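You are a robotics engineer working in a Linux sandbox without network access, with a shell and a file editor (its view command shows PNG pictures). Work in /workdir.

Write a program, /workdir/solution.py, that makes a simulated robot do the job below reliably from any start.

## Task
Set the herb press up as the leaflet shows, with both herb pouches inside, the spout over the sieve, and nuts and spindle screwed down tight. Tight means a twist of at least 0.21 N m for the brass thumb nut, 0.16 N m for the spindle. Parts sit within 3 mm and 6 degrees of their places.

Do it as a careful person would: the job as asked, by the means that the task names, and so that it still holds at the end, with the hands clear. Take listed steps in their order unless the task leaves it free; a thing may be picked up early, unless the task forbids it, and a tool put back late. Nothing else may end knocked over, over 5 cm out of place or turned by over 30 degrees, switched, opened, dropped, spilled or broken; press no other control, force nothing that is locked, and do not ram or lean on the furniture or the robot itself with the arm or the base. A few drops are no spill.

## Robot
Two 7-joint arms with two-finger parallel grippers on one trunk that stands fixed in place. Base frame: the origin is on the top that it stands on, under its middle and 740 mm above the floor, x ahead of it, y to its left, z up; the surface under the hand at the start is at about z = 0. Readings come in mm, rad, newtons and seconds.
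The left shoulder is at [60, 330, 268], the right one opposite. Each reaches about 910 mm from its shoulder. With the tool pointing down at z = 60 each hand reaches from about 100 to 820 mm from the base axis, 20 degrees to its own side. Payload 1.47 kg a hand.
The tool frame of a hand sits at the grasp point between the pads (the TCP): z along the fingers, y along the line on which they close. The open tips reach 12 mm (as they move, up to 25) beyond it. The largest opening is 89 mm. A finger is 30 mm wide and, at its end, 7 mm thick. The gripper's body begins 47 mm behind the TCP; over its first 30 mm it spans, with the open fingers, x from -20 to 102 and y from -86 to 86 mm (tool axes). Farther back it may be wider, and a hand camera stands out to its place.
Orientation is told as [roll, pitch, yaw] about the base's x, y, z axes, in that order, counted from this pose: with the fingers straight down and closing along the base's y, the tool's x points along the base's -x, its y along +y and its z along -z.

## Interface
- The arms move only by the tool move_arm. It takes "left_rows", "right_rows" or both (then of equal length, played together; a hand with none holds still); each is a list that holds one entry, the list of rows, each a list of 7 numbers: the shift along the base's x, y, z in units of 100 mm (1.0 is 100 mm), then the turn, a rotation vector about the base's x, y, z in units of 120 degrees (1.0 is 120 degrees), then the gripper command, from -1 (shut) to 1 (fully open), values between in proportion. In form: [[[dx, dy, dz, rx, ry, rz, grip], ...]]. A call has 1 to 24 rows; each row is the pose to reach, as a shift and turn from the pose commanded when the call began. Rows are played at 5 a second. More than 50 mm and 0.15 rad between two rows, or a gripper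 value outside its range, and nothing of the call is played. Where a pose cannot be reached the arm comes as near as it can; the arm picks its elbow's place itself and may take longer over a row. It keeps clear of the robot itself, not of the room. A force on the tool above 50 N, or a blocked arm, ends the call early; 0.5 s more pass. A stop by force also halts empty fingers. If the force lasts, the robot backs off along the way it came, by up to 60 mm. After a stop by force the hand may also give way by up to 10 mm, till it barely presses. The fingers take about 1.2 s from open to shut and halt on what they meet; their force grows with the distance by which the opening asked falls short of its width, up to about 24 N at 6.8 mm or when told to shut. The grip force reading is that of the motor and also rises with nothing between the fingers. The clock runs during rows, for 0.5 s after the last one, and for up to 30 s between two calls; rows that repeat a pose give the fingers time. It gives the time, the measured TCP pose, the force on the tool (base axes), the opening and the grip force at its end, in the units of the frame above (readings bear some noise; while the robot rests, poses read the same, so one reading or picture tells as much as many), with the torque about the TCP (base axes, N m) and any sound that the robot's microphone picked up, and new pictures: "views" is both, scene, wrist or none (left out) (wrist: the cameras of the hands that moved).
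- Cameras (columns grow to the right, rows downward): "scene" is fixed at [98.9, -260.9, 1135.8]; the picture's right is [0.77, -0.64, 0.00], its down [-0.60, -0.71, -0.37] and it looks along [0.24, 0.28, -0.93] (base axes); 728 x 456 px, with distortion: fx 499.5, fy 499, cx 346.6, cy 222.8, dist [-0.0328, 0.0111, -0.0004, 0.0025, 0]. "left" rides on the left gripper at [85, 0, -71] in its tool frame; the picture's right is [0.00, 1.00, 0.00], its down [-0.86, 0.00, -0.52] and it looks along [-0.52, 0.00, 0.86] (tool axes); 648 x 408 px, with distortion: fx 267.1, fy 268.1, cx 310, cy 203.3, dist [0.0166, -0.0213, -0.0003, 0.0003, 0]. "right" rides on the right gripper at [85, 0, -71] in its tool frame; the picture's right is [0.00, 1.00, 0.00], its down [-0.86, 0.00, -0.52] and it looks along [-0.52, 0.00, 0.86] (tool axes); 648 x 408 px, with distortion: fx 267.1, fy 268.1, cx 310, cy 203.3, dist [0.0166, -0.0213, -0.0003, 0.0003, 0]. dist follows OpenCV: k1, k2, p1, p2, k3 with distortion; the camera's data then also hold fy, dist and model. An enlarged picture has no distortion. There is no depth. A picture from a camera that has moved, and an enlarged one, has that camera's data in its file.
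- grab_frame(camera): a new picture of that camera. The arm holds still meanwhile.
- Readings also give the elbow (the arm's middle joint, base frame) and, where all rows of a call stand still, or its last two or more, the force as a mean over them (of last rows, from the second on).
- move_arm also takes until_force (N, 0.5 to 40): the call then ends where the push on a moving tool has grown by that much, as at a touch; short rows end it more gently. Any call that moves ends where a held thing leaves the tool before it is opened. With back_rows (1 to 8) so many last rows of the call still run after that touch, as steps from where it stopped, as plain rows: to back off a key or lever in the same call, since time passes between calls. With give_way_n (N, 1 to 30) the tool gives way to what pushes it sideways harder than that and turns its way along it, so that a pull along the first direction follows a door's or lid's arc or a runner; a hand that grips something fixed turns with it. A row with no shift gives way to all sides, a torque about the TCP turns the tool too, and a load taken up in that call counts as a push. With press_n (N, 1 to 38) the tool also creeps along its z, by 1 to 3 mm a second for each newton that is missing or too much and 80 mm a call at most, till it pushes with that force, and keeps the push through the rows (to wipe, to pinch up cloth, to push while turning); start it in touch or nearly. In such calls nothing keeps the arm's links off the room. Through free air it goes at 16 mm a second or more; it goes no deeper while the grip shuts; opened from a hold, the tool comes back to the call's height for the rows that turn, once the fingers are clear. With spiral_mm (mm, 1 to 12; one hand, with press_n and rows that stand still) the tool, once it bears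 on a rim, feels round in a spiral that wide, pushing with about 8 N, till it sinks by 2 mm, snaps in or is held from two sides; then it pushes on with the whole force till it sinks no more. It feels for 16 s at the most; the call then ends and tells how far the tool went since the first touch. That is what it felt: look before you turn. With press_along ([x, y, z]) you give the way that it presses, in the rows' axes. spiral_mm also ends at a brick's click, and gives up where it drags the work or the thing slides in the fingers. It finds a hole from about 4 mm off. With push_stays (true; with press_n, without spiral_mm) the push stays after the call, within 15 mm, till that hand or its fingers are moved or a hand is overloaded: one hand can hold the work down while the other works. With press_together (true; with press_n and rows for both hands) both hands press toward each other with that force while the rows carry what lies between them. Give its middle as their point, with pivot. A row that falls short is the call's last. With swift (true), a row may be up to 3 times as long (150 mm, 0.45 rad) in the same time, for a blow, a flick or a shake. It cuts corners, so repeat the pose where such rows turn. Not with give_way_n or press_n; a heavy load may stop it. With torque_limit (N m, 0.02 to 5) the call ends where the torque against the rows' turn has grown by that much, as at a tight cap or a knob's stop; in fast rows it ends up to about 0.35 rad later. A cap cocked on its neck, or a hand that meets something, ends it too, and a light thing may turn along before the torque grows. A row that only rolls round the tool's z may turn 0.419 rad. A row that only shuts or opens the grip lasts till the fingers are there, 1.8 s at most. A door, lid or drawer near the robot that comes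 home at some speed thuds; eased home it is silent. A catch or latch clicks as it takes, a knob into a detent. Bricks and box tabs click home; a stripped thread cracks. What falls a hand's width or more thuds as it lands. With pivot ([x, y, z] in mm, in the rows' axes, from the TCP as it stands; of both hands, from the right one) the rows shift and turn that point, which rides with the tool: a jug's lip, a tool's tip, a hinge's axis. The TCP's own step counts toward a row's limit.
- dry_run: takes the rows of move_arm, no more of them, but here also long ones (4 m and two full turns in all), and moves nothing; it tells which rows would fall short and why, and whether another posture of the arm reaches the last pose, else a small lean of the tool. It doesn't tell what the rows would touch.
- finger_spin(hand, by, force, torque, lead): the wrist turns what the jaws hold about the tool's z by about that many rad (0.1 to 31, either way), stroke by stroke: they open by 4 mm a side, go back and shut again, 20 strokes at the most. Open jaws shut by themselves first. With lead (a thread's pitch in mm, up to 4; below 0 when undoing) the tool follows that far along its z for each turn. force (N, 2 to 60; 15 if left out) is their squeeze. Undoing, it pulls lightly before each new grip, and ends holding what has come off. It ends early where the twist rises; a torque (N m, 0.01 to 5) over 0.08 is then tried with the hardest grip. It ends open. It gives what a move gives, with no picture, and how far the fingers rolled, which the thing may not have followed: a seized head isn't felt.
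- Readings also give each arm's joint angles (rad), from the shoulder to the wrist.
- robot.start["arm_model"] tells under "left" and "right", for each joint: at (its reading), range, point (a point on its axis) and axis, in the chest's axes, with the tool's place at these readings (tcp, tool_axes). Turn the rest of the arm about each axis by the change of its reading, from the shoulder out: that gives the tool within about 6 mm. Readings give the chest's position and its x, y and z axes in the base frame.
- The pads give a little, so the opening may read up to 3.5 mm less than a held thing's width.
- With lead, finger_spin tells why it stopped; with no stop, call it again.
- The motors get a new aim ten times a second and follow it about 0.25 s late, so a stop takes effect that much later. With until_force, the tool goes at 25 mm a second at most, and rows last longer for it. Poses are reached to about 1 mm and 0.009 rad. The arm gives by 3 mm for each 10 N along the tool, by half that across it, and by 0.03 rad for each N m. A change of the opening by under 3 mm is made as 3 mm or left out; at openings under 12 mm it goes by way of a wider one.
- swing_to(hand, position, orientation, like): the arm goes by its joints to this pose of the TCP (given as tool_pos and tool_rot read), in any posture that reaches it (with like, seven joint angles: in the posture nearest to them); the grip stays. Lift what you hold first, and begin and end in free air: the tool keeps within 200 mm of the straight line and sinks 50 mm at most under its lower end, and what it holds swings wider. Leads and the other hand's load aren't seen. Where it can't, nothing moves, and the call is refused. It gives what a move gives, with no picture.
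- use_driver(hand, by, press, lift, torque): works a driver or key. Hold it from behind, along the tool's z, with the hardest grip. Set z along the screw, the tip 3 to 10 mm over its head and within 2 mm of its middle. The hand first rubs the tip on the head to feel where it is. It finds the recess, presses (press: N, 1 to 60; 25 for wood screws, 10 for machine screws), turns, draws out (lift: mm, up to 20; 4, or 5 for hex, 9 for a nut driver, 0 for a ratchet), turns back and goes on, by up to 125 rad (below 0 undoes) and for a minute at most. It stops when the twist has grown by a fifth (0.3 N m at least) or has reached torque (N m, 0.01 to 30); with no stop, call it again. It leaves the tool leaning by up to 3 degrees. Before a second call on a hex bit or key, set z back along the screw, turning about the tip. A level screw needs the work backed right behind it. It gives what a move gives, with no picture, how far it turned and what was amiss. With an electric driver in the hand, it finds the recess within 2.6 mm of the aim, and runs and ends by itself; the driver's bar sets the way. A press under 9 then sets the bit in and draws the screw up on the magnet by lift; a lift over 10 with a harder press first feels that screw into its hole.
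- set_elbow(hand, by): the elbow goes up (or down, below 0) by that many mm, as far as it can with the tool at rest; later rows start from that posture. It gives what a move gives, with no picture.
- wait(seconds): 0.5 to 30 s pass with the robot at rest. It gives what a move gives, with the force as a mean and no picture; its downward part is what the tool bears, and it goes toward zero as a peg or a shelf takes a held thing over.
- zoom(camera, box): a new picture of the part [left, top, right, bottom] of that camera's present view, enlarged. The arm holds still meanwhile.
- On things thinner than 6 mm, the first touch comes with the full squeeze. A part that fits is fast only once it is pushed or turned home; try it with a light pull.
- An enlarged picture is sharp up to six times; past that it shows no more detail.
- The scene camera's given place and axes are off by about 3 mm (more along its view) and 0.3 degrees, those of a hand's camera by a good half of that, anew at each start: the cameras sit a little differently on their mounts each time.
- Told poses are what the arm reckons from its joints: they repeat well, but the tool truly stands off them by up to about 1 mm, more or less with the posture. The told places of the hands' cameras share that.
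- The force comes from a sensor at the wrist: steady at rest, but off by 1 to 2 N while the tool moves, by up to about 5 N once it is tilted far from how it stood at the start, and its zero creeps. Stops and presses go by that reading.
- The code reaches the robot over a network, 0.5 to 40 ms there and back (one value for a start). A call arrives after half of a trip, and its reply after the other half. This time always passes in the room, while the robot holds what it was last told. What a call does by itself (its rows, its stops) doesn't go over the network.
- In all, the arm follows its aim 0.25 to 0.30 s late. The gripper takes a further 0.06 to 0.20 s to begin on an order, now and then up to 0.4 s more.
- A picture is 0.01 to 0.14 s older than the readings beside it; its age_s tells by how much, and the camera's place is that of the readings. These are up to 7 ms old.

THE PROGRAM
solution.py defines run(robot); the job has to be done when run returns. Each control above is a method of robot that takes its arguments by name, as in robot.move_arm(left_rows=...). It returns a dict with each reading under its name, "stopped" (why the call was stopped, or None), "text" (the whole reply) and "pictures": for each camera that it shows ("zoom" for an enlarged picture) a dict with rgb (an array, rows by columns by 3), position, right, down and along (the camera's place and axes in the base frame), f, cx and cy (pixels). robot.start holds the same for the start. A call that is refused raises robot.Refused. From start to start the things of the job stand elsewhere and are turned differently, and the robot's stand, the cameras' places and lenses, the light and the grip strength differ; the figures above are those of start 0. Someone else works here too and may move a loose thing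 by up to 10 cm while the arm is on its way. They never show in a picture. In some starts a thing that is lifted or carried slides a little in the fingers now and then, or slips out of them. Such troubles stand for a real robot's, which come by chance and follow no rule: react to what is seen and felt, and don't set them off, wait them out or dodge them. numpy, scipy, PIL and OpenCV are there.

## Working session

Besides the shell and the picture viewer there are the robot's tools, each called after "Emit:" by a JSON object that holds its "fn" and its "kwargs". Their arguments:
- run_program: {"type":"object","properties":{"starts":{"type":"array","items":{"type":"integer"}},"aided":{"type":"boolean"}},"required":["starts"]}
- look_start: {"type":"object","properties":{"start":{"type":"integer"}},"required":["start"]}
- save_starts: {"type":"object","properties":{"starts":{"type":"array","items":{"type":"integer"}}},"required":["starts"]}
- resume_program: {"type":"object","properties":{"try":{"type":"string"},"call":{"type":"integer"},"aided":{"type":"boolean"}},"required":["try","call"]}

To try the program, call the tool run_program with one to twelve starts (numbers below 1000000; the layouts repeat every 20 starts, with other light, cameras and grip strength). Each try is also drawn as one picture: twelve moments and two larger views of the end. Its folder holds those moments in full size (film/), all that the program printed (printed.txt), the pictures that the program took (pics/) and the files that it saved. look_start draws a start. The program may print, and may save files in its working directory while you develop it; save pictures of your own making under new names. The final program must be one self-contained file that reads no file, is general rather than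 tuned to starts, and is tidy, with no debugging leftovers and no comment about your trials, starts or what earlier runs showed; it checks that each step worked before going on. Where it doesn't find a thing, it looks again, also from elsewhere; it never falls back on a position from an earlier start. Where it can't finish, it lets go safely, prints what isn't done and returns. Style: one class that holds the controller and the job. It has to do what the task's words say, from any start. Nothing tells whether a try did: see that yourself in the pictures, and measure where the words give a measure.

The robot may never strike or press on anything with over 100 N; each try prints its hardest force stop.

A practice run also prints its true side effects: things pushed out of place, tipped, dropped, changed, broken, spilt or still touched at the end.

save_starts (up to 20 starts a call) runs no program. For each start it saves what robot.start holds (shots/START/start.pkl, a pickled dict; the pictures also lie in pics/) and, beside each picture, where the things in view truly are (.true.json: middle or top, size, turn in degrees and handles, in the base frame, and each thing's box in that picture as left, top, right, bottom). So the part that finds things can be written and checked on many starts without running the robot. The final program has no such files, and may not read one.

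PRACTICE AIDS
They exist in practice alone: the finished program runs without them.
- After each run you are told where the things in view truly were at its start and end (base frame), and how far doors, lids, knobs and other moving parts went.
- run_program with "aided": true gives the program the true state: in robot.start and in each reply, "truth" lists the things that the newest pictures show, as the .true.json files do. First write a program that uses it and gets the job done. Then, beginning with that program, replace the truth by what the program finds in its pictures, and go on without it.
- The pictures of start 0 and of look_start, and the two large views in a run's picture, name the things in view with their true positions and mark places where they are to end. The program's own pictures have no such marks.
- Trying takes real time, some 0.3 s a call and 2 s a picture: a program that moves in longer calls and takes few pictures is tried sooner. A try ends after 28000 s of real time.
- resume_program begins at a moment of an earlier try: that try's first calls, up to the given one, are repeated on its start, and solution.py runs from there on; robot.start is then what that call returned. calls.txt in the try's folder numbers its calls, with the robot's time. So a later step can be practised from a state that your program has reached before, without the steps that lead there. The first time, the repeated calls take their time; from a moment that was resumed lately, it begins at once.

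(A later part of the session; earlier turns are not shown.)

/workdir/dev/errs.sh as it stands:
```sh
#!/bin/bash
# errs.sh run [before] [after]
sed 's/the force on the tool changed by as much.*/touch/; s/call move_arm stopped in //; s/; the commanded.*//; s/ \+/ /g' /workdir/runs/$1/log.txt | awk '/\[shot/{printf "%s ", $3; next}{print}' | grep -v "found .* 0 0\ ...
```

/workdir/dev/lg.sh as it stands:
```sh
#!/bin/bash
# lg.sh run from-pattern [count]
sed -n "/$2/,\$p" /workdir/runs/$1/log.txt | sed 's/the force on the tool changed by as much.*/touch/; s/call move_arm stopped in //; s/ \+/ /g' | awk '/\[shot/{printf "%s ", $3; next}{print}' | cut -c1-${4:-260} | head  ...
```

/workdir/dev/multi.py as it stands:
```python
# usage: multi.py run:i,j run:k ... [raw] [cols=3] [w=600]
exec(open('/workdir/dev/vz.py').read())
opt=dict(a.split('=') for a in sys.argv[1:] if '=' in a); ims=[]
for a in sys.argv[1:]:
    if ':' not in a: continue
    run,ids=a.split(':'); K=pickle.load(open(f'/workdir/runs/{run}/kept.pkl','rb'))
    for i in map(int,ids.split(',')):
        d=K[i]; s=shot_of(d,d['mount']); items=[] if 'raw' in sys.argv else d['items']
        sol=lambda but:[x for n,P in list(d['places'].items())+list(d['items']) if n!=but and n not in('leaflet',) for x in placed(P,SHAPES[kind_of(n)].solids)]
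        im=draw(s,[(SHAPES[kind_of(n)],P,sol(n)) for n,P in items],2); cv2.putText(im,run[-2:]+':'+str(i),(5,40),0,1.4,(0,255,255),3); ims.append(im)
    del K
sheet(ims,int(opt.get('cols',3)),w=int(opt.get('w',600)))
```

View /workdir/dev/b.png

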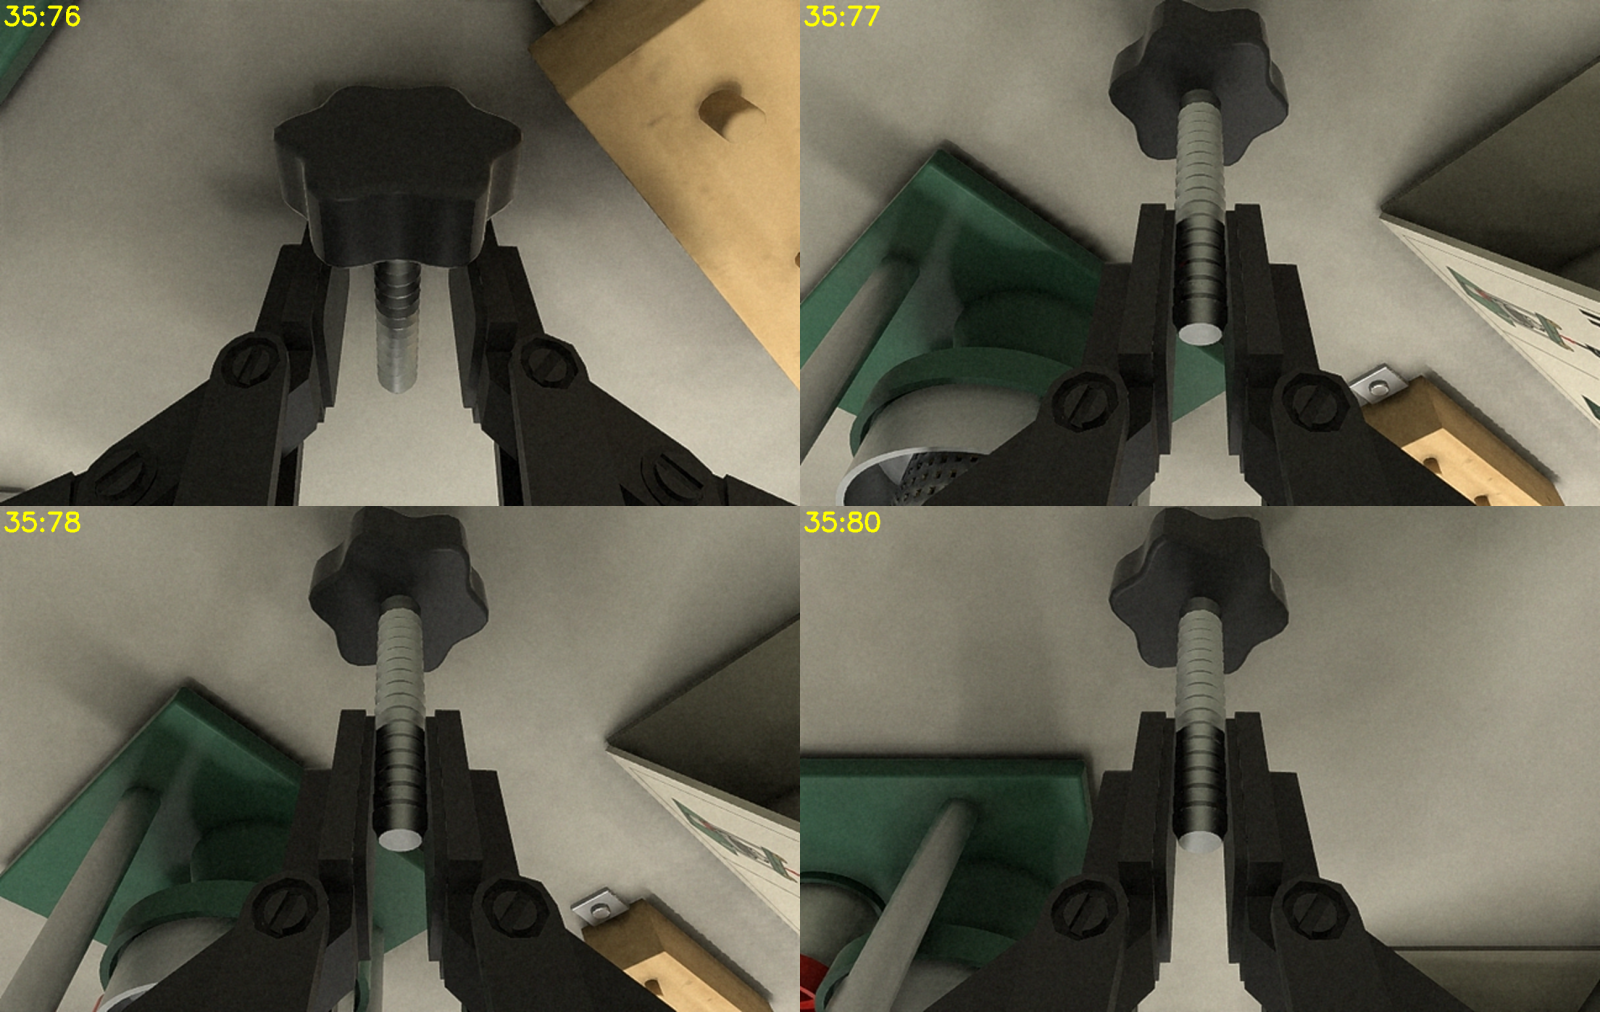

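View /workdir/dev/a.png

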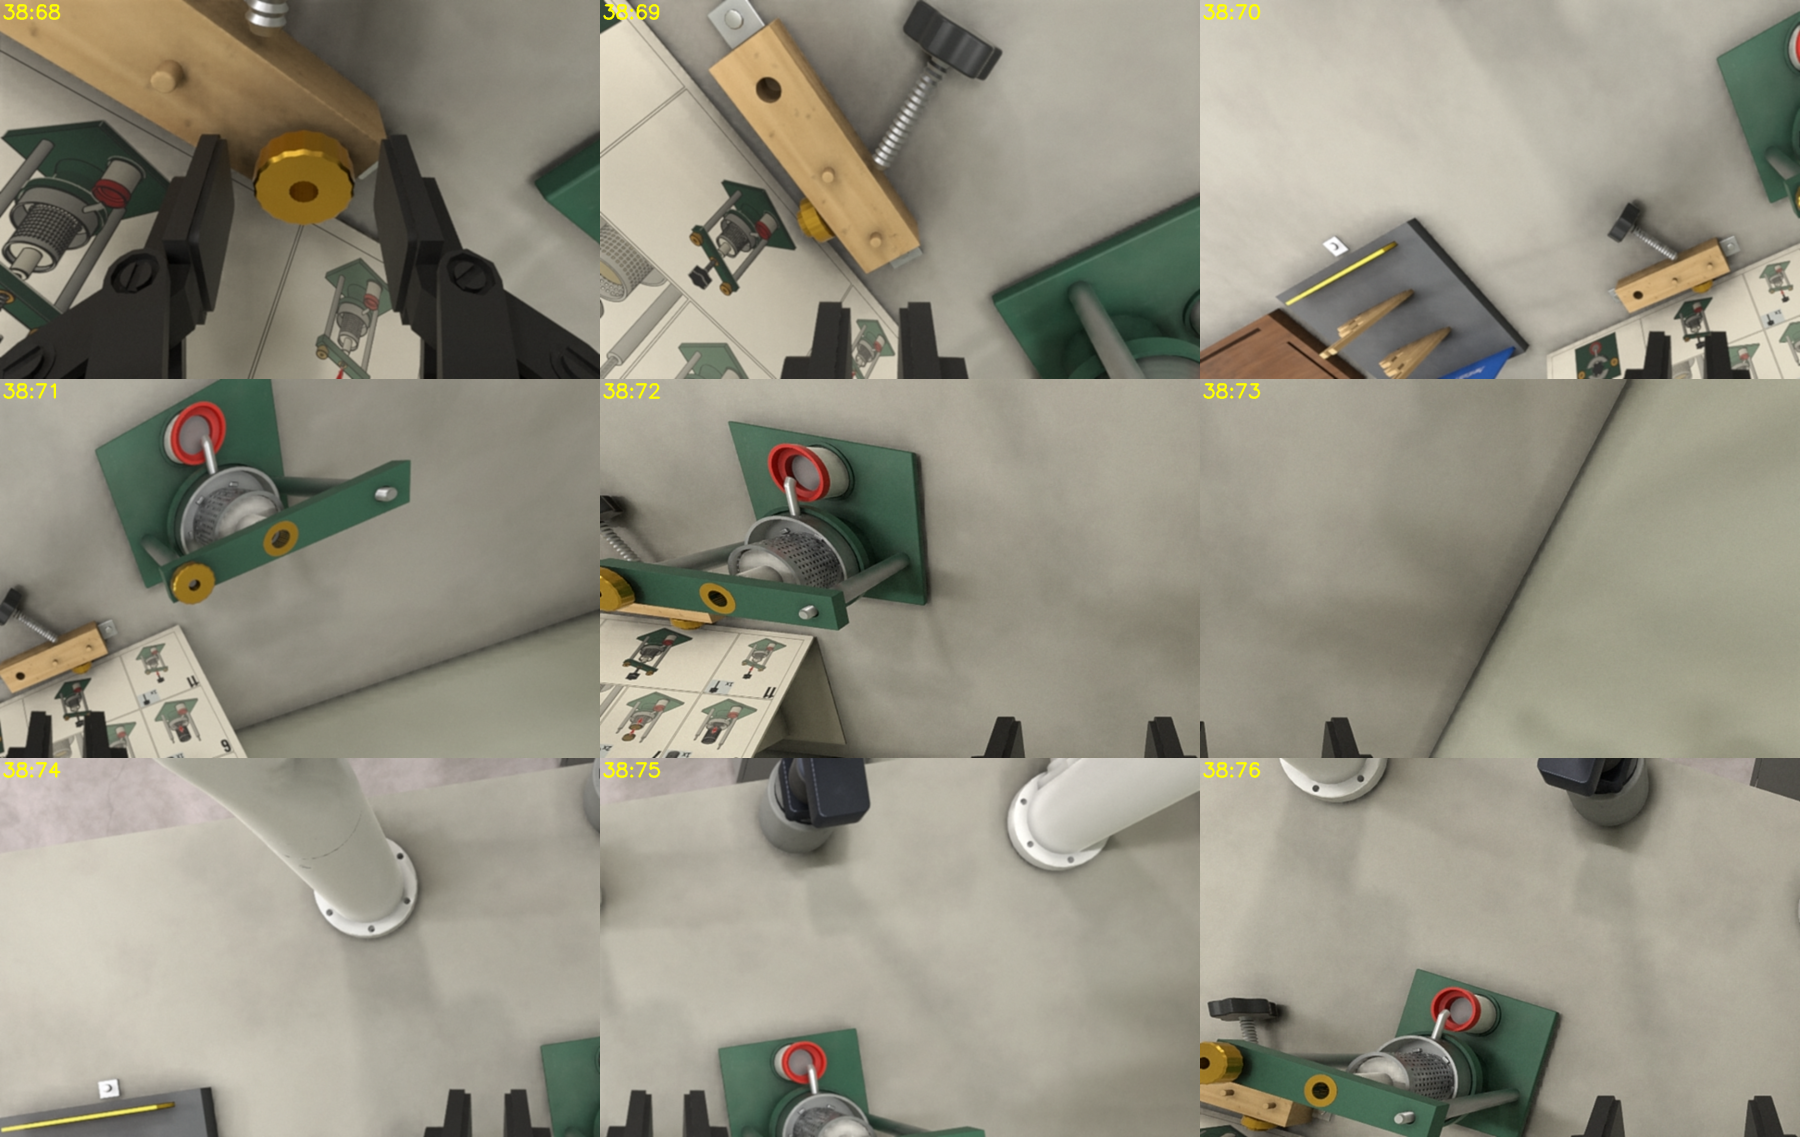

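```bash
cd /workdir && for d in runs/019_* runs/020_*; do echo "== $d"; grep -h "ERROR\|left the tool\| found " $d/log.txt | awk '$1>130' | grep -v "found spindle \[ 39" | cut -c1-110 | head -14; done; grep -h " grip 1[01]\." -A4 runs/0{17,18,19,20}_*/log.txt | cut -c1-150
```

```text
== runs/019_start0
147   call move_arm stopped in row 5 (right hand): the held thing left the tool; the commanded pose is now the
149 ERROR sieve it slipped while it was lifted
162 found sieve [267.1  265.7   10.43] 180 0.75
162 found sieve [267.22 265.53  10.43] 180 0.79
209 found sieve [255.11 174.31  10.52] 0 0.81
209 found sieve [255.01 174.07  10.55] 0 0.86
912 ERROR spindle the fingers met something beside it
956 found spindle [294.11 152.72  24.08] 76 0.67
977 found spindle [293.47 152.52  24.1 ] 77 0.86
1000 found spindle [292.49 154.37  24.06] 75 0.84
1000 found spindle [292.97 152.99  24.21] 75 0.8
== runs/019_start1
137 found beaker [393.72 212.86  21.59] 90 0.76
156 found disc [550.09 292.71   4.43] 0 0.89
156 found pouch 1 [416.8  295.42   9.73] 0 0.87
156 found crossbar [ 340.99 -181.47    7.9 ] 0 0.87
156 found pouch 2 [492.4   39.48   9.73] 0 0.85
156 found nut 1 [ 435.56 -195.95   37.98] 0 0.85
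156 found nut 2 [ 434.94 -145.89   37.99] 0 0.84
156 found plunger [ 154.05 -201.13   17.98] 0 0.84
156 found sieve [298.42 342.85  10.49] 0 0.79
156 found spindle [ 275.65 -113.66   22.96] 90 0.77
156 found sleeve [524.9  142.9   31.08] 0 0.76
156 found pan [294.13 218.78  12.05] 0 0.75
198 found disc [549.68 291.82   4.4 ] 0 0.88
198 found crossbar [ 340.51 -181.09    7.94] 0 0.88
== runs/019_start10
885 found spindle [ 268.43 -202.6    22.97] 87 0.63
902 found spindle [ 270.09 -201.4    22.93] 90 0.81
922 found spindle [ 269.31 -204.52   23.1 ] 89 0.65
922 found spindle [ 268.95 -204.69   22.92] 90 0.47
== runs/019_start11
278   call move_arm stopped in row 6 (right hand): the held thing left the tool; the commanded pose is now the
279 ERROR disc the right arm was stopped on its way
284 found disc [264.89 195.31   4.43] 0 0.75
284 found disc [264.44 195.02   4.33] 180 0.85
326 found disc [389.47  83.79  24.12] 90 0.66
326 found disc [389.4   83.08  24.12] 90 0.59
366 found disc [389.39  83.52   4.49] 0 0.87
366 found disc [389.56  82.95   4.35] 180 0.83
382   call move_arm stopped in row 6 (right hand): the held thing left the tool; the commanded pose is now the
384 ERROR disc the right arm was stopped on its way
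390 found disc [339.65  81.03   4.41] 0 0.83
390 found disc [339.27  81.07   4.35] 180 0.83
426 found disc [429.61  63.04  24.08] 90 0.7
440 found plunger [ 128.69 -216.     18.01] 0 0.89
== runs/019_start13
196   call move_arm stopped in row 5 (right hand): the held thing left the tool; the commanded pose is now the
198 ERROR pan it slipped while it was lifted
204 found pan [381.58 274.26  12.26] 0 0.69
204 found pan [380.58 274.57  12.28] 0 0.73
425   call move_arm stopped in row 12 (left hand): the held thing left the tool; the commanded pose is now the
428 ERROR plunger it slipped over its seat
435 found plunger [391.76 237.58  18.17] 0 0.82
435 found plunger [391.28 237.33  18.01] 0 0.79
== runs/019_start16
286 ERROR pouch 1 it does not show in the fingers
795 found spindle [266.63 173.75  23.03] 92 0.66
805 found spindle [265.52 173.68  22.97] 90 0.83
826 found spindle [266.86 172.81  22.99] 90 0.71
826 found spindle [266.74 172.77  23.04] 88 0.66
== runs/019_start17
835 found spindle [230.42 106.54  23.04] 90 0.67
859 found spindle [228.1  106.81  22.99] 91 0.76
885 found spindle [228.24 105.22  23.  ] 90 0.73
897 found spindle [228.68 105.36  23.01] 89 0.83
929 found spindle [229.   107.49  22.93] 89 0.68
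929 found spindle [228.56 105.74  22.96] 91 0.51
== runs/019_start2
305   call move_arm stopped in row 4 (left hand): the held thing left the tool; the commanded pose is now the 
307 ERROR pouch 2 the left arm was stopped on its way
312 found pouch 2 [483.75 136.23   9.76] 0 0.85
312 found pouch 2 [483.04 136.72   9.72] 0 0.79
427   call move_arm stopped in row 4 (right hand): the held thing left the tool; the commanded pose is now the
428 ERROR nut 1 it slipped while it was lifted
435 found nut 1 [ 413.81 -250.85   14.69] 90 0.7
435 found nut 1 [ 409.06 -249.25   14.67] 90 0.56
480 found nut 1 [410.44 151.5    8.05] 180 0.81
480 found nut 1 [410.55 151.6    8.03] 180 0.7
532 found nut 1 [ 485.85 -294.72   37.99] 0 0.83
532 found spindle [ 464.27 -474.84   23.02] 89 0.82
532 found nut 2 [452.25 172.35  14.68] 90 0.6
542 found nut 1 [ 485.79 -294.57   38.05] 0 0.8
== runs/019_start5
209   call move_arm stopped in row 5 (left hand): the held thing left the tool; the commanded pose is now the 
210 ERROR sleeve it slipped while it was lifted
216 found sleeve [296.   156.13  29.04] 90 0.71
227 found pouch 1 [196.35 304.81   9.77] 0 0.9
227 found crossbar [ 258.01 -294.97    7.85] 0 0.89
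227 found pouch 2 [493.98 175.12   9.75] 0 0.87
227 found plunger [ 186.98 -108.1    17.97] 0 0.85
227 found nut 1 [ 486.34 -295.22   37.98] 0 0.84
227 found nut 2 [ 486.2  -245.34   37.99] 0 0.84
227 found spindle [ 383.76 -410.74   23.02] 89 0.81
227 found sleeve [295.75 156.28  28.99] 90 0.81
242 found sleeve [307.29 163.84  28.97] 90 0.67
250 found pouch 1 [195.83 305.77   9.79] 0 0.88
250 found pouch 2 [493.78 175.16   9.74] 0 0.87
== runs/019_start7
== runs/019_start8
152 found crossbar [ 325.24 -458.27    7.84] 0 0.94
152 found disc [266.04 305.6    4.52] 0 0.89
152 found spindle [450.19  -4.41  23.02] 88 0.88
152 found pan [321.27 146.7   12.02] 0 0.87
152 found pouch 1 [159.51  82.62   9.8 ] 0 0.87
152 found nut 1 [ 435.02 -345.2    37.99] 0 0.86
152 found pouch 2 [594.93  78.55   9.77] 0 0.86
152 found nut 2 [ 434.97 -295.45   38.  ] 0 0.85
152 found plunger [ 84.92 -99.57  17.97] 0 0.84
152 found sleeve [435.45 159.1   31.12] 0 0.8
152 found sieve [141.03 245.25  10.51] 0 0.78
178 found crossbar [ 325.97 -458.07    7.83] 0 0.93
178 found spindle [450.62  -4.21  23.03] 88 0.89
178 found disc [265.88 305.42   4.49] 0 0.88
== runs/019_start9
186   call move_arm stopped in row 5 (left hand): the held thing left the tool; the commanded pose is now the 
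187 ERROR pan it slipped while it was lifted
192 found pan [296.43 193.84  12.17] 0 0.76
192 found pan [296.99 194.21  11.9 ] 0 0.78
== runs/020_start1
846 found spindle [489.09 196.72  23.1 ] 89 0.8
846 found spindle [489.09 196.69  23.12] 89 0.8
== runs/020_start23
329 ERROR disc it is no longer where it was
331 found disc [353.84 669.09   4.38] 0 0.78
331 found disc [353.76 669.21   4.36] 0 0.84
557   call move_arm stopped in row 11 (right hand): the held thing left the tool; the commanded pose is now th
560 ERROR nut 1 the right arm was stopped on its way
574 found nut 1 [424.65 122.74   8.  ] 0 0.85
574 found nut 1 [424.67 122.76   8.  ] 0 0.85
965 ERROR spindle it does not show in the fingers
== runs/020_start24
191 ERROR beaker it does not go into its seat
== runs/020_start26
145 ERROR pan it is no longer where it was
147 found pan [410.93 129.22  11.71] 0 0.82
147 found pan [410.93 129.23  11.71] 0 0.82
== runs/020_start30
148   call move_arm stopped in row 5 (right hand): the held thing left the tool; the commanded pose is now the
149 ERROR sieve it slipped while it was lifted
154 found sieve [526.84  49.98  10.66] 0 0.81
154 found sieve [526.27  49.63  10.66] 0 0.87
170   call move_arm stopped in row 6 (right hand): the held thing left the tool; the commanded pose is now the
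172 ERROR sieve the right arm was stopped on its way
177 found sieve [524.04 -20.57  10.56] 180 0.69
177 found sieve [524.04 -20.56  10.56] 180 0.7
243 found sieve [457.46 325.45  10.31] 0 0.8
243 found sieve [457.2  325.31  10.28] 0 0.83
293 ERROR pan the fingers do not get down round it
505   call move_arm stopped in row 5 (right hand): the held thing left the tool; the commanded pose is now the
506 ERROR plunger it slipped while it was lifted
511 found plunger [ 209.14 -247.15   18.03] 0 0.75
== runs/020_start32
== runs/020_start34
== runs/020_start35
167 ERROR pan the fingers do not get down round it
177 ERROR pan it is no longer where it was
179 found pan [430.97 197.86  12.12] 0 0.75
179 found pan [430.97 197.86  12.11] 0 0.75
880 ERROR spindle it does not show in the fingers
882 ERROR spindle it does not show in the fingers
885 ERROR spindle it does not show in the fingers
890 ERROR spindle it does not show in the fingers
895 ERROR spindle it does not show in the fingers
900 ERROR spindle it does not show in the fingers
904 ERROR spindle it does not show in the fingers
908 ERROR spindle it does not show in the fingers
== runs/020_start36
380   call move_arm stopped in row 5 (right hand): the held thing left the tool; the commanded pose is now the
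382 ERROR crossbar it slipped while it was lifted
388 found crossbar [ 413.51 -362.08    7.95] 0 0.9
388 found crossbar [ 413.52 -362.09    7.95] 0 0.9
805 found spindle [305.06 157.13  24.14] 74 0.8
805 found spindle [305.07 157.12  24.14] 74 0.8
== runs/020_start37
190 ERROR pan it is no longer where it was
192 found pan [368.3  175.17  11.72] 0 0.72
192 found pan [368.3  175.16  11.73] 0 0.72
830 found spindle [290.39 105.74  22.99] 89 0.71
830 found spindle [290.41 105.72  22.99] 89 0.71
== runs/020_start38
298 ERROR pouch 2 it is no longer where it was
301 found pouch 2 [694.64 169.22  10.52] 0 0.72
301 found pouch 2 [694.63 169.23  10.53] 0 0.73
606   call move_arm stopped in row 4 (right hand): the held thing left the tool; the commanded pose is now the
608 ERROR nut 2 the right arm was stopped on its way
658 ERROR nut 2 the nut 2 was not found
693 ERROR nut 2 the nut 2 was not found
729 ERROR nut 2 the nut 2 was not found
736 found spindle [ 389.51 -317.79   22.97] 89 0.62
765 ERROR nut 2 the nut 2 was not found
798 ERROR nut 2 the nut 2 was not found
833 ERROR nut 2 the nut 2 was not found
870 ERROR nut 2 the nut 2 was not found
== runs/020_start39
828 found spindle [370.86 105.04  23.05] 91 0.69
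828 found spindle [370.85 105.05  23.05] 91 0.69
932    grip 11.5 24.0 [ 0.6  0.4 -0.4] [-0.55  0.41  0.66]
933    lifted 11.5 24.1 [ 0.5  0.5 -1.3]
941   [shot 81 ]
941    alternative 0.48 0.63 [-3.53 -3.24 11.41]
941    load [-10.56  -0.38  -6.94] [ 0.17 11.62  0.08] 0.63
--
871    grip 11.5 28.0 [-0.2  0.4  0. ]
872    lifted 11.5 28.3 [-0.1  0.2 -1. ]
880   [shot 77 ]
880    alternative 0.22 0.32 [  0.19  -1.37 -24.51]
880    load [-1.29 -1.19 24.78] [-0.24 17.47 -0.74] 0.32
```

```bash
cd /workdir && dev/errs.sh 020_start30 9 8 | cut -c1-190 | sed -n 1,200p | grep -A22 -B12 "ERROR pan"; echo; dev/errs.sh 020_start24 40 25 | cut -c1-170; echo; dev/errs.sh 020_start23 10 22 | cut -c1-170 | tail -36
```

```text
217 grip 45.5 27.1 [0. 3.4 2. ]
219 lifted 45.5 27.7 [ 0.9 2.6 -0.6]
--
273 row 15 (left hand): touch
277 down [-0.29 0.71 0. ] [-0.09 0.87 -0.96] [0.1 0.2 0.5] 45.5
281 let go 57.0 [0. 0.3 0. ]
37 281 frame [-0. -0.16 0.59] 0.76
281 seated sieve [ 1.29 -0.52 -0.16] [-0.03 -0.78 -0. ] 0.79
281 STEP pan
281 take pan left 51 6 frame [ 0.38 -0.35 0. 2.75 0. 0.74 2.29] [0.8 0.14 0. 2.17 0. 0.82 2.37]
38 288 seen [311.76 198.53 -0.79] [ 0.91 -0.42 -0.72] 0.0 0.72
289 row 5 (left hand): touch
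293 ERROR pan the fingers do not get down round it
297 take pan left 34 6 frame [ 0.38 -0.34 0. 2.74 -0. 0.74 -0.85] [ 0.8 0.15 0. 2.17 0. 0.82 -0.77]
39 303 seen [311.71 197.85 -0.78] [-0.06 -0.68 0.01] 0.001 0.64
40 309 seen [311.83 198.1 -0.93] [ 0.12 0.26 -0.15] 0.002 0.7
310 grip 5.5 26.8 [-0.6 0.2 0. ]
312 lifted 5.5 26.6 [-0.3 0.6 -1.3]
41 322 load [-2.67 -2.01 -0.33] [0.19 0.06 0.86] 0.6
322 frame [-0.24 0.36 0.02] 0.74
325 row 9 (left hand): touch
--
486 let go 57.4 [-0.4 0.4 0. ]
61 486 frame [ 0.1 -0.12 -0.13] 0.8
486 seated pouch 2 46 46
486 STEP plunger
486 take plunger right 48 48 None [ 0.8 -0.53 -0.45 2.79 -0.01 1.29 0.46] [0.75 0.69 0. 1.42 0.56 1.13 1.27]
62 498 seen [ 206.87 -233.95 -0.58] [ 0.59 0.6 -0.57] 0.0 0.81
63 503 seen [ 205.87 -233.81 -0.75] [-1. 0.14 -0.17] 0.0 0.82
505 grip 21.5 27.8 [ 0.1 -0.2 0. ]
505 row 5 (right hand): the held thing left the tool
506 ERROR plunger it slipped while it was lifted
510 let go 10.7 [ 0. -0.1 -0.1]
511 take plunger right 46 26 None [ 0.3 -0.48 0. 2.79 0.15 1.32 0.23] [ 0.1 -0.34 0. 2.7 0.42 1.15 0.64]
66 526 seen [ 207.93 -247.67 -0.63] [-1.3 -0.11 -0.37] 0.0 0.83

108 row 6 (left hand): touch
110 down [ 0.5 -0.87 0. ] [ 0.43 -0.69 3.51] [-0.2 -0.7 0.4] 43.2
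112 row 6 (left hand): touch
114 down [-0.5 0.87 0. ] [-0.77 0.81 3.41] [-0.4 -0.6 0.1] 43.2
116 row 6 (left hand): touch
117 down [-0.5 -0.87 0. ] [-0.57 -0.49 3.41] [-0.2 -0.6 0.1] 43.2
119 row 7 (left hand): touch
121 down [0.5 0.87 0. ] [1.03 1.11 3.21] [-0.5 -0.3 0.1] 43.2
17 128 load [ 0.49 0.05 -0.16] [-0.05 1.26 -0. ] 0.83
128 frame [-0.29 0.05 0.3 ] 0.62
131 row 6 (left hand): touch
132 down [0. 0. 0.] [-0. -0.47 3.67] [ 0. -0.6 0. ] 43.2
134 row 6 (left hand): touch
136 down [1.6 0. 0. ] [1.2 0.33 3.37] [ 0.1 -0.4 -0.1] 43.2
138 row 7 (left hand): touch
140 down [-1.6 -0. 0. ] [-0.6 -0.47 3.47] [-0.2 0. 0.3] 43.2
142 row 6 (left hand): touch
143 down [ 0.8 -1.39 0. ] [ 0.6 -0.97 3.17] [-0.3 -0.5 0.1] 43.2
145 row 6 (left hand): touch
147 down [-0.8 1.39 0. ] [-1.2 1.23 3.17] [-0.1 -0.4 0.1] 43.2
149 row 6 (left hand): touch
151 down [-0.8 -1.39 0. ] [-0.6 -0.97 3.37] [ 0. -0.3 0.2] 43.2
153 row 6 (left hand): touch
154 down [0.8 1.39 0. ] [1.1 1.03 3.07] [ 0. -0.5 0.2] 43.2
18 162 load [ 0.45 0. -0.17] [-0.05 1.18 -0. ] 0.84
162 frame [ 0.06 -0.24 0.36] 0.64
165 row 6 (left hand): touch
166 down [0. 0. 0.] [ 0.39 -0.12 3.74] [ 0.1 -0.5 0.4] 43.2
168 row 7 (left hand): touch
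170 down [2.2 0. 0. ] [1.99 0.28 2.84] [ 1.1 -0.2 -0.1] 43.2
172 row 6 (left hand): touch
174 down [-2.2 -0. 0. ] [-1.91 -0.42 3.74] [-0.5 -0.2 0.5] 43.2
176 row 5 (left hand): touch
178 down [ 1.1 -1.91 0. ] [ 0.59 -1.72 3.24] [-0.1 -0.4 0.5] 43.2
180 row 6 (left hand): touch
181 down [-1.1 1.91 0. ] [-0.61 1.48 3.34] [ 0. -0.3 0.2] 43.2
183 row 6 (left hand): touch
185 down [-1.1 -1.91 0. ] [-1.41 -2.12 3.44] [ 0. -0.5 0.2] 43.2
187 row 6 (left hand): touch
189 down [1.1 1.91 0. ] [1.29 2.28 3.34] [-0.1 -0.3 0.5] 43.2
191 ERROR beaker it does not go into its seat
19 199 load [0.15 0.04 0.03] [-0.12 0.81 0. ] 0.8
202 row 24 (left hand): touch
207 down [0. 0. 0.] [-0.13 -0.03 -1.06] [-0.1 -0.2 0.1] 43.2
210 let go 54.3 [-0.1 -0.2 -0.4]
210 take beaker left 32 13 frame [ 0.68 -0.23 0. 2.62 -0. 0.76 -2.44] [ 0.57 0.2 0.45 2.28 -0.14 0.69 -2.02]
20 213 seen [329.29 110.24 -0.62] [-0.44 0.45 0.21] 0.005 0.9
21 218 seen [329.54 110.45 -0.87] [ 0.25 0.21 -0.26] 0.004 0.83
220 grip 43.2 22.8 [-0.2 0. 0.5]
222 lifted 43.2 22.6 [-0.1 -0.4 -0.3]
22 228 load [ 0.06 0.3 -0.38] [ 0.27 -0.04 0. ] 0.86
228 frame [-0.24 0.47 -0.02] 0.63
231 row 6 (left hand): touch
233 down [0. 0. 0.] [-0.39 -0.08 3.96] [ 0.1 -0.2 0.1] 43.2
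235 row 5 (left hand): touch
236 down [1. 0. 0.] [ 1.61 -0.18 3.76] [ 0.5 -0.2 0.6] 42.8
238 row 5 (left hand): touch
240 down [-1. -0. 0.] [-1.59 0.12 3.86] [ 0.4 -0.4 0.5] 42.8
242 row 5 (left hand): touch
243 down [ 0.5 -0.87 0. ] [ 0.81 -1.08 3.86] [ 0.2 -0.3 0.5] 42.8
245 row 5 (left hand): touch
247 down [-0.5 0.87 0. ] [-0.49 0.72 3.66] [ 0.1 -0.1 0.6] 42.8
249 row 6 (left hand): touch
250 down [-0.5 -0.87 0. ] [-0.59 -0.68 3.56] [ 0.5 -0.2 0.4] 42.8
252 row 5 (left hand): touch
254 down [0.5 0.87 0. ] [0.81 1.12 3.36] [ 0.4 -0.3 0. ] 42.8

76 620 seen [349.45 38.33 -0.48] [-0.67 -1.34 0.08] 0.003 0.74
77 625 seen [349.95 38.38 -1.14] [ 0.5 0.05 -0.66] 0.003 0.71
--
87 937 frame [ 0. -0.01 0.1 ] 0.72
937 seated nut 2 [ 0.14 -0.36 0.19] [-0.18 0.03 -0. ] 0.71
937 STEP spindle
937 take spindle right 14 36 block [ 0.84 -0.13 -0.45 2.64 0.34 0.33 2.34] [ 1.04 0.46 0. 2.03 -1.21 1.38 2.48]
88 944 seen [499.08 -92.49 21.86] [0.72 0.1 0.89] 1.56 0.7
89 951 seen [499.18 -92.71 22.01] [ 0.1 -0.22 0.16] 1.565 0.84
955 grip 52.1 26.7 [-0.3 0. -0.5]
956 lifted 52.1 27.3 [-0.2 0.4 -1.8]
90 965 alternative 0.37 0.43 [ 8.17 -6.97 -11.21]
965 load [0.31 2.97 0.23] [-0.08 0.38 0.12] 0.37
965 ERROR spindle it does not show in the fingers
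91 975 alternative 0.36 0.5 [ 0.31 -6.17 -16.4 ]
975 load [-1.69 2.56 18.73] [-0.13 5.3 -0.29] 0.5
983 down [0. 0. 0.] [ 0.31 -0.36 -2.76] [0. 0.1 0.1] 52.1
986 let go 65.5 [0. 0.2 0.7]
986 take spindle right 43 27 block [ 0.95 0.19 0. 2.15 -0.33 1.29 2.69] [ 0.97 0.36 0. 2.06 -1.1 1.21 -0.78]
92 993 seen [ 327.24 -162.88 5.27] [ -3.6 -3.41 -15.14] 1.33 0.69
93 1000 seen [ 327.17 -162.74 5.59] [-0.07 0.13 0.32] 1.333 0.69
1004 grip 52.1 27.7 [0. 0.5 1.1]
1006 lifted 52.1 27.5 [-0.1 0.3 -0.4]
94 1016 load [ 0.3 0.2 -0.48] [-0.04 -0.42 0.3 ] 0.61
1016 block [ 1.92 1.05 -0.14] 0.84
1019 row 23 (right hand): touch
1024 down [0. 0. 0.] [ 0.13 -0.14 -0.23] [-1.7 -1.5 -0.6] 52.1
1027 let go 65.5 [-1.6 -1.3 -1.2]
1027 take spindle left 44 72 frame [ 0.73 0.38 0. 1.7 -0. 1.06 2.12] [ 0.26 -0.45 0. 2.26 0. 1.33 2.36]
95 1037 block [-0.26 2.09 -0.1 ] 0.82
1037 seen [485.47 -46.45 3.95] [-0.94 3.19 -0.1 ] 0.048 0.73
96 1043 block [-0.14 -1.28 -0.18] 0.77
1043 seen [485.33 -48.4 3.66] [-0.14 -1.95 -0.3 ] 0.027 0.76
1045 grip 45.1 27.5 [0. 0.1 0.5]
1046 lifted 45.1 27.2 [ 0.1 -0.1 -0.5]
97 1053 alternative 0.67 0.7 [ 0.62 -0.89 -0.36]
```

```bash
cd /workdir && dev/lg.sh 020_start24 "calibrated" 28 170 | grep -v found; echo ...; dev/lg.sh 020_start24 "^254 " 50 150; python dev/multi.py 020_start24:16,17,22 020_start23:89,90,91
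```

```text
24 calibrated left [395.64 -59.48 -0.05] [ 0.02 0.1 -0.02] [0.85 0.82 0.81]
24 mount [-0.37 -0.17 3.45] [0.15 0.06 0.06]
11 12 13 38 calibrated right [394.31 -59.37 -0.06] [0.09 0.12 0.12] [0.88 0.8 0.87]
38 mount [-1.26 -0.1 0.95] [0.01 0.06 0.05]
38 STEP beaker
38 take beaker left 42 13 frame [ 0.15 0.1 0. 2.26 -0. 0.79 0.15] [ 1.02 0.19 0. 2.27 -0. 0.68 -2.12]
14 70 seen [512.87 264. -0.32] [ 4.12 0.25 -0.26] 0.0 0.89
15 76 seen [512.92 263.92 -0.64] [ 0.05 -0.08 -0.32] 0.0 0.81
77 grip 43.2 22.2 [ 0.1 -0.5 0.1]
79 lifted 43.2 22.3 [ 0.1 -0.4 -0.1]
16 94 load [ 0.49 0.46 -0.17] [-0.24 0.3 -0. ] 0.85
94 frame [-1.71 0.03 0.16] 0.62
97 row 6 (left hand): touch
99 down [0. 0. 0.] [ 0.43 -0.09 3.81] [ 0. -0.2 0.1] 43.2
101 row 5 (left hand): touch
...
254 down [0.5 0.87 0. ] [0.81 1.12 3.36] [ 0.4 -0.3 0. ] 42.8
23 260 load [ 0.46 0.1 -0.13] [-0.23 1.27 -0.01] 0.85
260 frame [-0.1 0. 0.15] 0.62
263 row 6 (left hand): touch
264 down [0. 0. 0.] [ 0.14 -0.23 3.81] [ 0.3 -0.4 0.2] 42.8
266 row 5 (left hand): touch
268 down [1.6 0. 0. ] [ 1.54 -0.03 3.51] [ 0.4 -0.4 0. ] 42.8
270 row 6 (left hand): touch
272 down [-1.6 -0. 0. ] [-1.26 0.07 3.61] [ 0.1 -0.1 0.7] 42.8
274 row 6 (left hand): touch
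276 down [ 0.8 -1.39 0. ] [ 0.14 -1.53 3.61] [ 0.2 -0.1 0.6] 42.8
278 row 6 (left hand): touch
279 down [-0.8 1.39 0. ] [-0.06 1.37 3.51] [ 0. -0.3 0.4] 42.8
281 row 6 (left hand): touch
283 down [-0.8 -1.39 0. ] [-1.46 -1.63 3.71] [ 0.6 -0.2 0.6] 42.8
285 row 6 (left hand): touch
287 down [0.8 1.39 0. ] [0.94 1.37 3.51] [ 0.2 -0.1 0.7] 42.8
24 290 load [ 0.62 0.1 -0.15] [-0.34 1.62 0.01] 0.85
290 frame [ 0.07 -0.28 0.18] 0.63
293 row 6 (left hand): touch
295 down [0. 0. 0.] [0.08 0.44 3.74] [ 0.1 -0.2 0.4] 42.8
297 row 9 (left hand): touch
299 down [2.2 0. 0. ] [ 3.08 0.04 -0.26] [1.4 0. 0.7] 42.8
299 row 4 (left hand): touch
303 let go 54.0 [ 0.3 -0.1 -0.2]
25 303 frame [ 4.47 -0.03 -0.32] 0.69
303 seated beaker [-1.54 0.07 0.12] [0.07 0.16 0. ] 0.85
303 STEP sieve
304 take sieve left 36 18 frame [ 0.06 -0.17 0. 2.59 -0. 0.72 -2.04] [ 1.01 0.13 0. 2.25 -0. 0.75 -2.13]
26 310 seen [424.3 308.67 -0.2 ] [ 3.48 -1. -0.21] 0.0 0.84
27 315 seen [424.69 308.86 -0.29] [ 0.38 0.19 -0.08] 0.0 0.81
317 grip 47.2 22.9 [0.1 0.2 0.4]
319 lifted 47.2 23.0 [ 0.1 0.2 -0.1]
28 331 load [ 0.45 -1.17 -0.21] [-0.97 0.1 -0. ] 0.47
331 frame [-0.07 -0.16 0.01] 0.64
334 row 11 (left hand): touch
336 down [-1.54 0.07 0. ] [-1.15 -0.3 4.11] [ 0.4 -0.2 0.9] 47.2
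338 row 14 (left hand): touch
342 down [-0.54 0.07 0. ] [-0.35 0.2 0.11] [ 0.3 -0.6 0.6] 47.2
344 let go 58.0 [ 0.2 -0.1 -0.5]
29 344 frame [-0.1 0.14 -0.11] 0.74
344 seated sieve [-1.81 1.67 0.03] [ 0.07 -0.03 -0. ] 0.81
344 STEP pan
344 take pan left 33 6 frame [ 0.3 -0.07 0. 2.48 -0. 0.73 -1.27] [ 0.8 0.35 0. 1.88 -0. 0.91 -0.77]
30 352 seen [393.52 214.26 -0.4 ] [ 0.56 0.4 -0.32] 0.0 0.67
31 358 seen [393.54 213.97 -0.31] [ 0.01 -0.29 0.1 ] 0.0 0.7
360 grip 5.6 22.1 [ 0.4 -0.5 0. ]
361 lifted 5.6 21.5 [ 0.4 -0.1 -1.7]
32 369 load [ 0.67 -1.45 0.07] [0.07 0.12 0.33] 0.62
369 frame [-1.05 0.39 -0.16] 0.73
```

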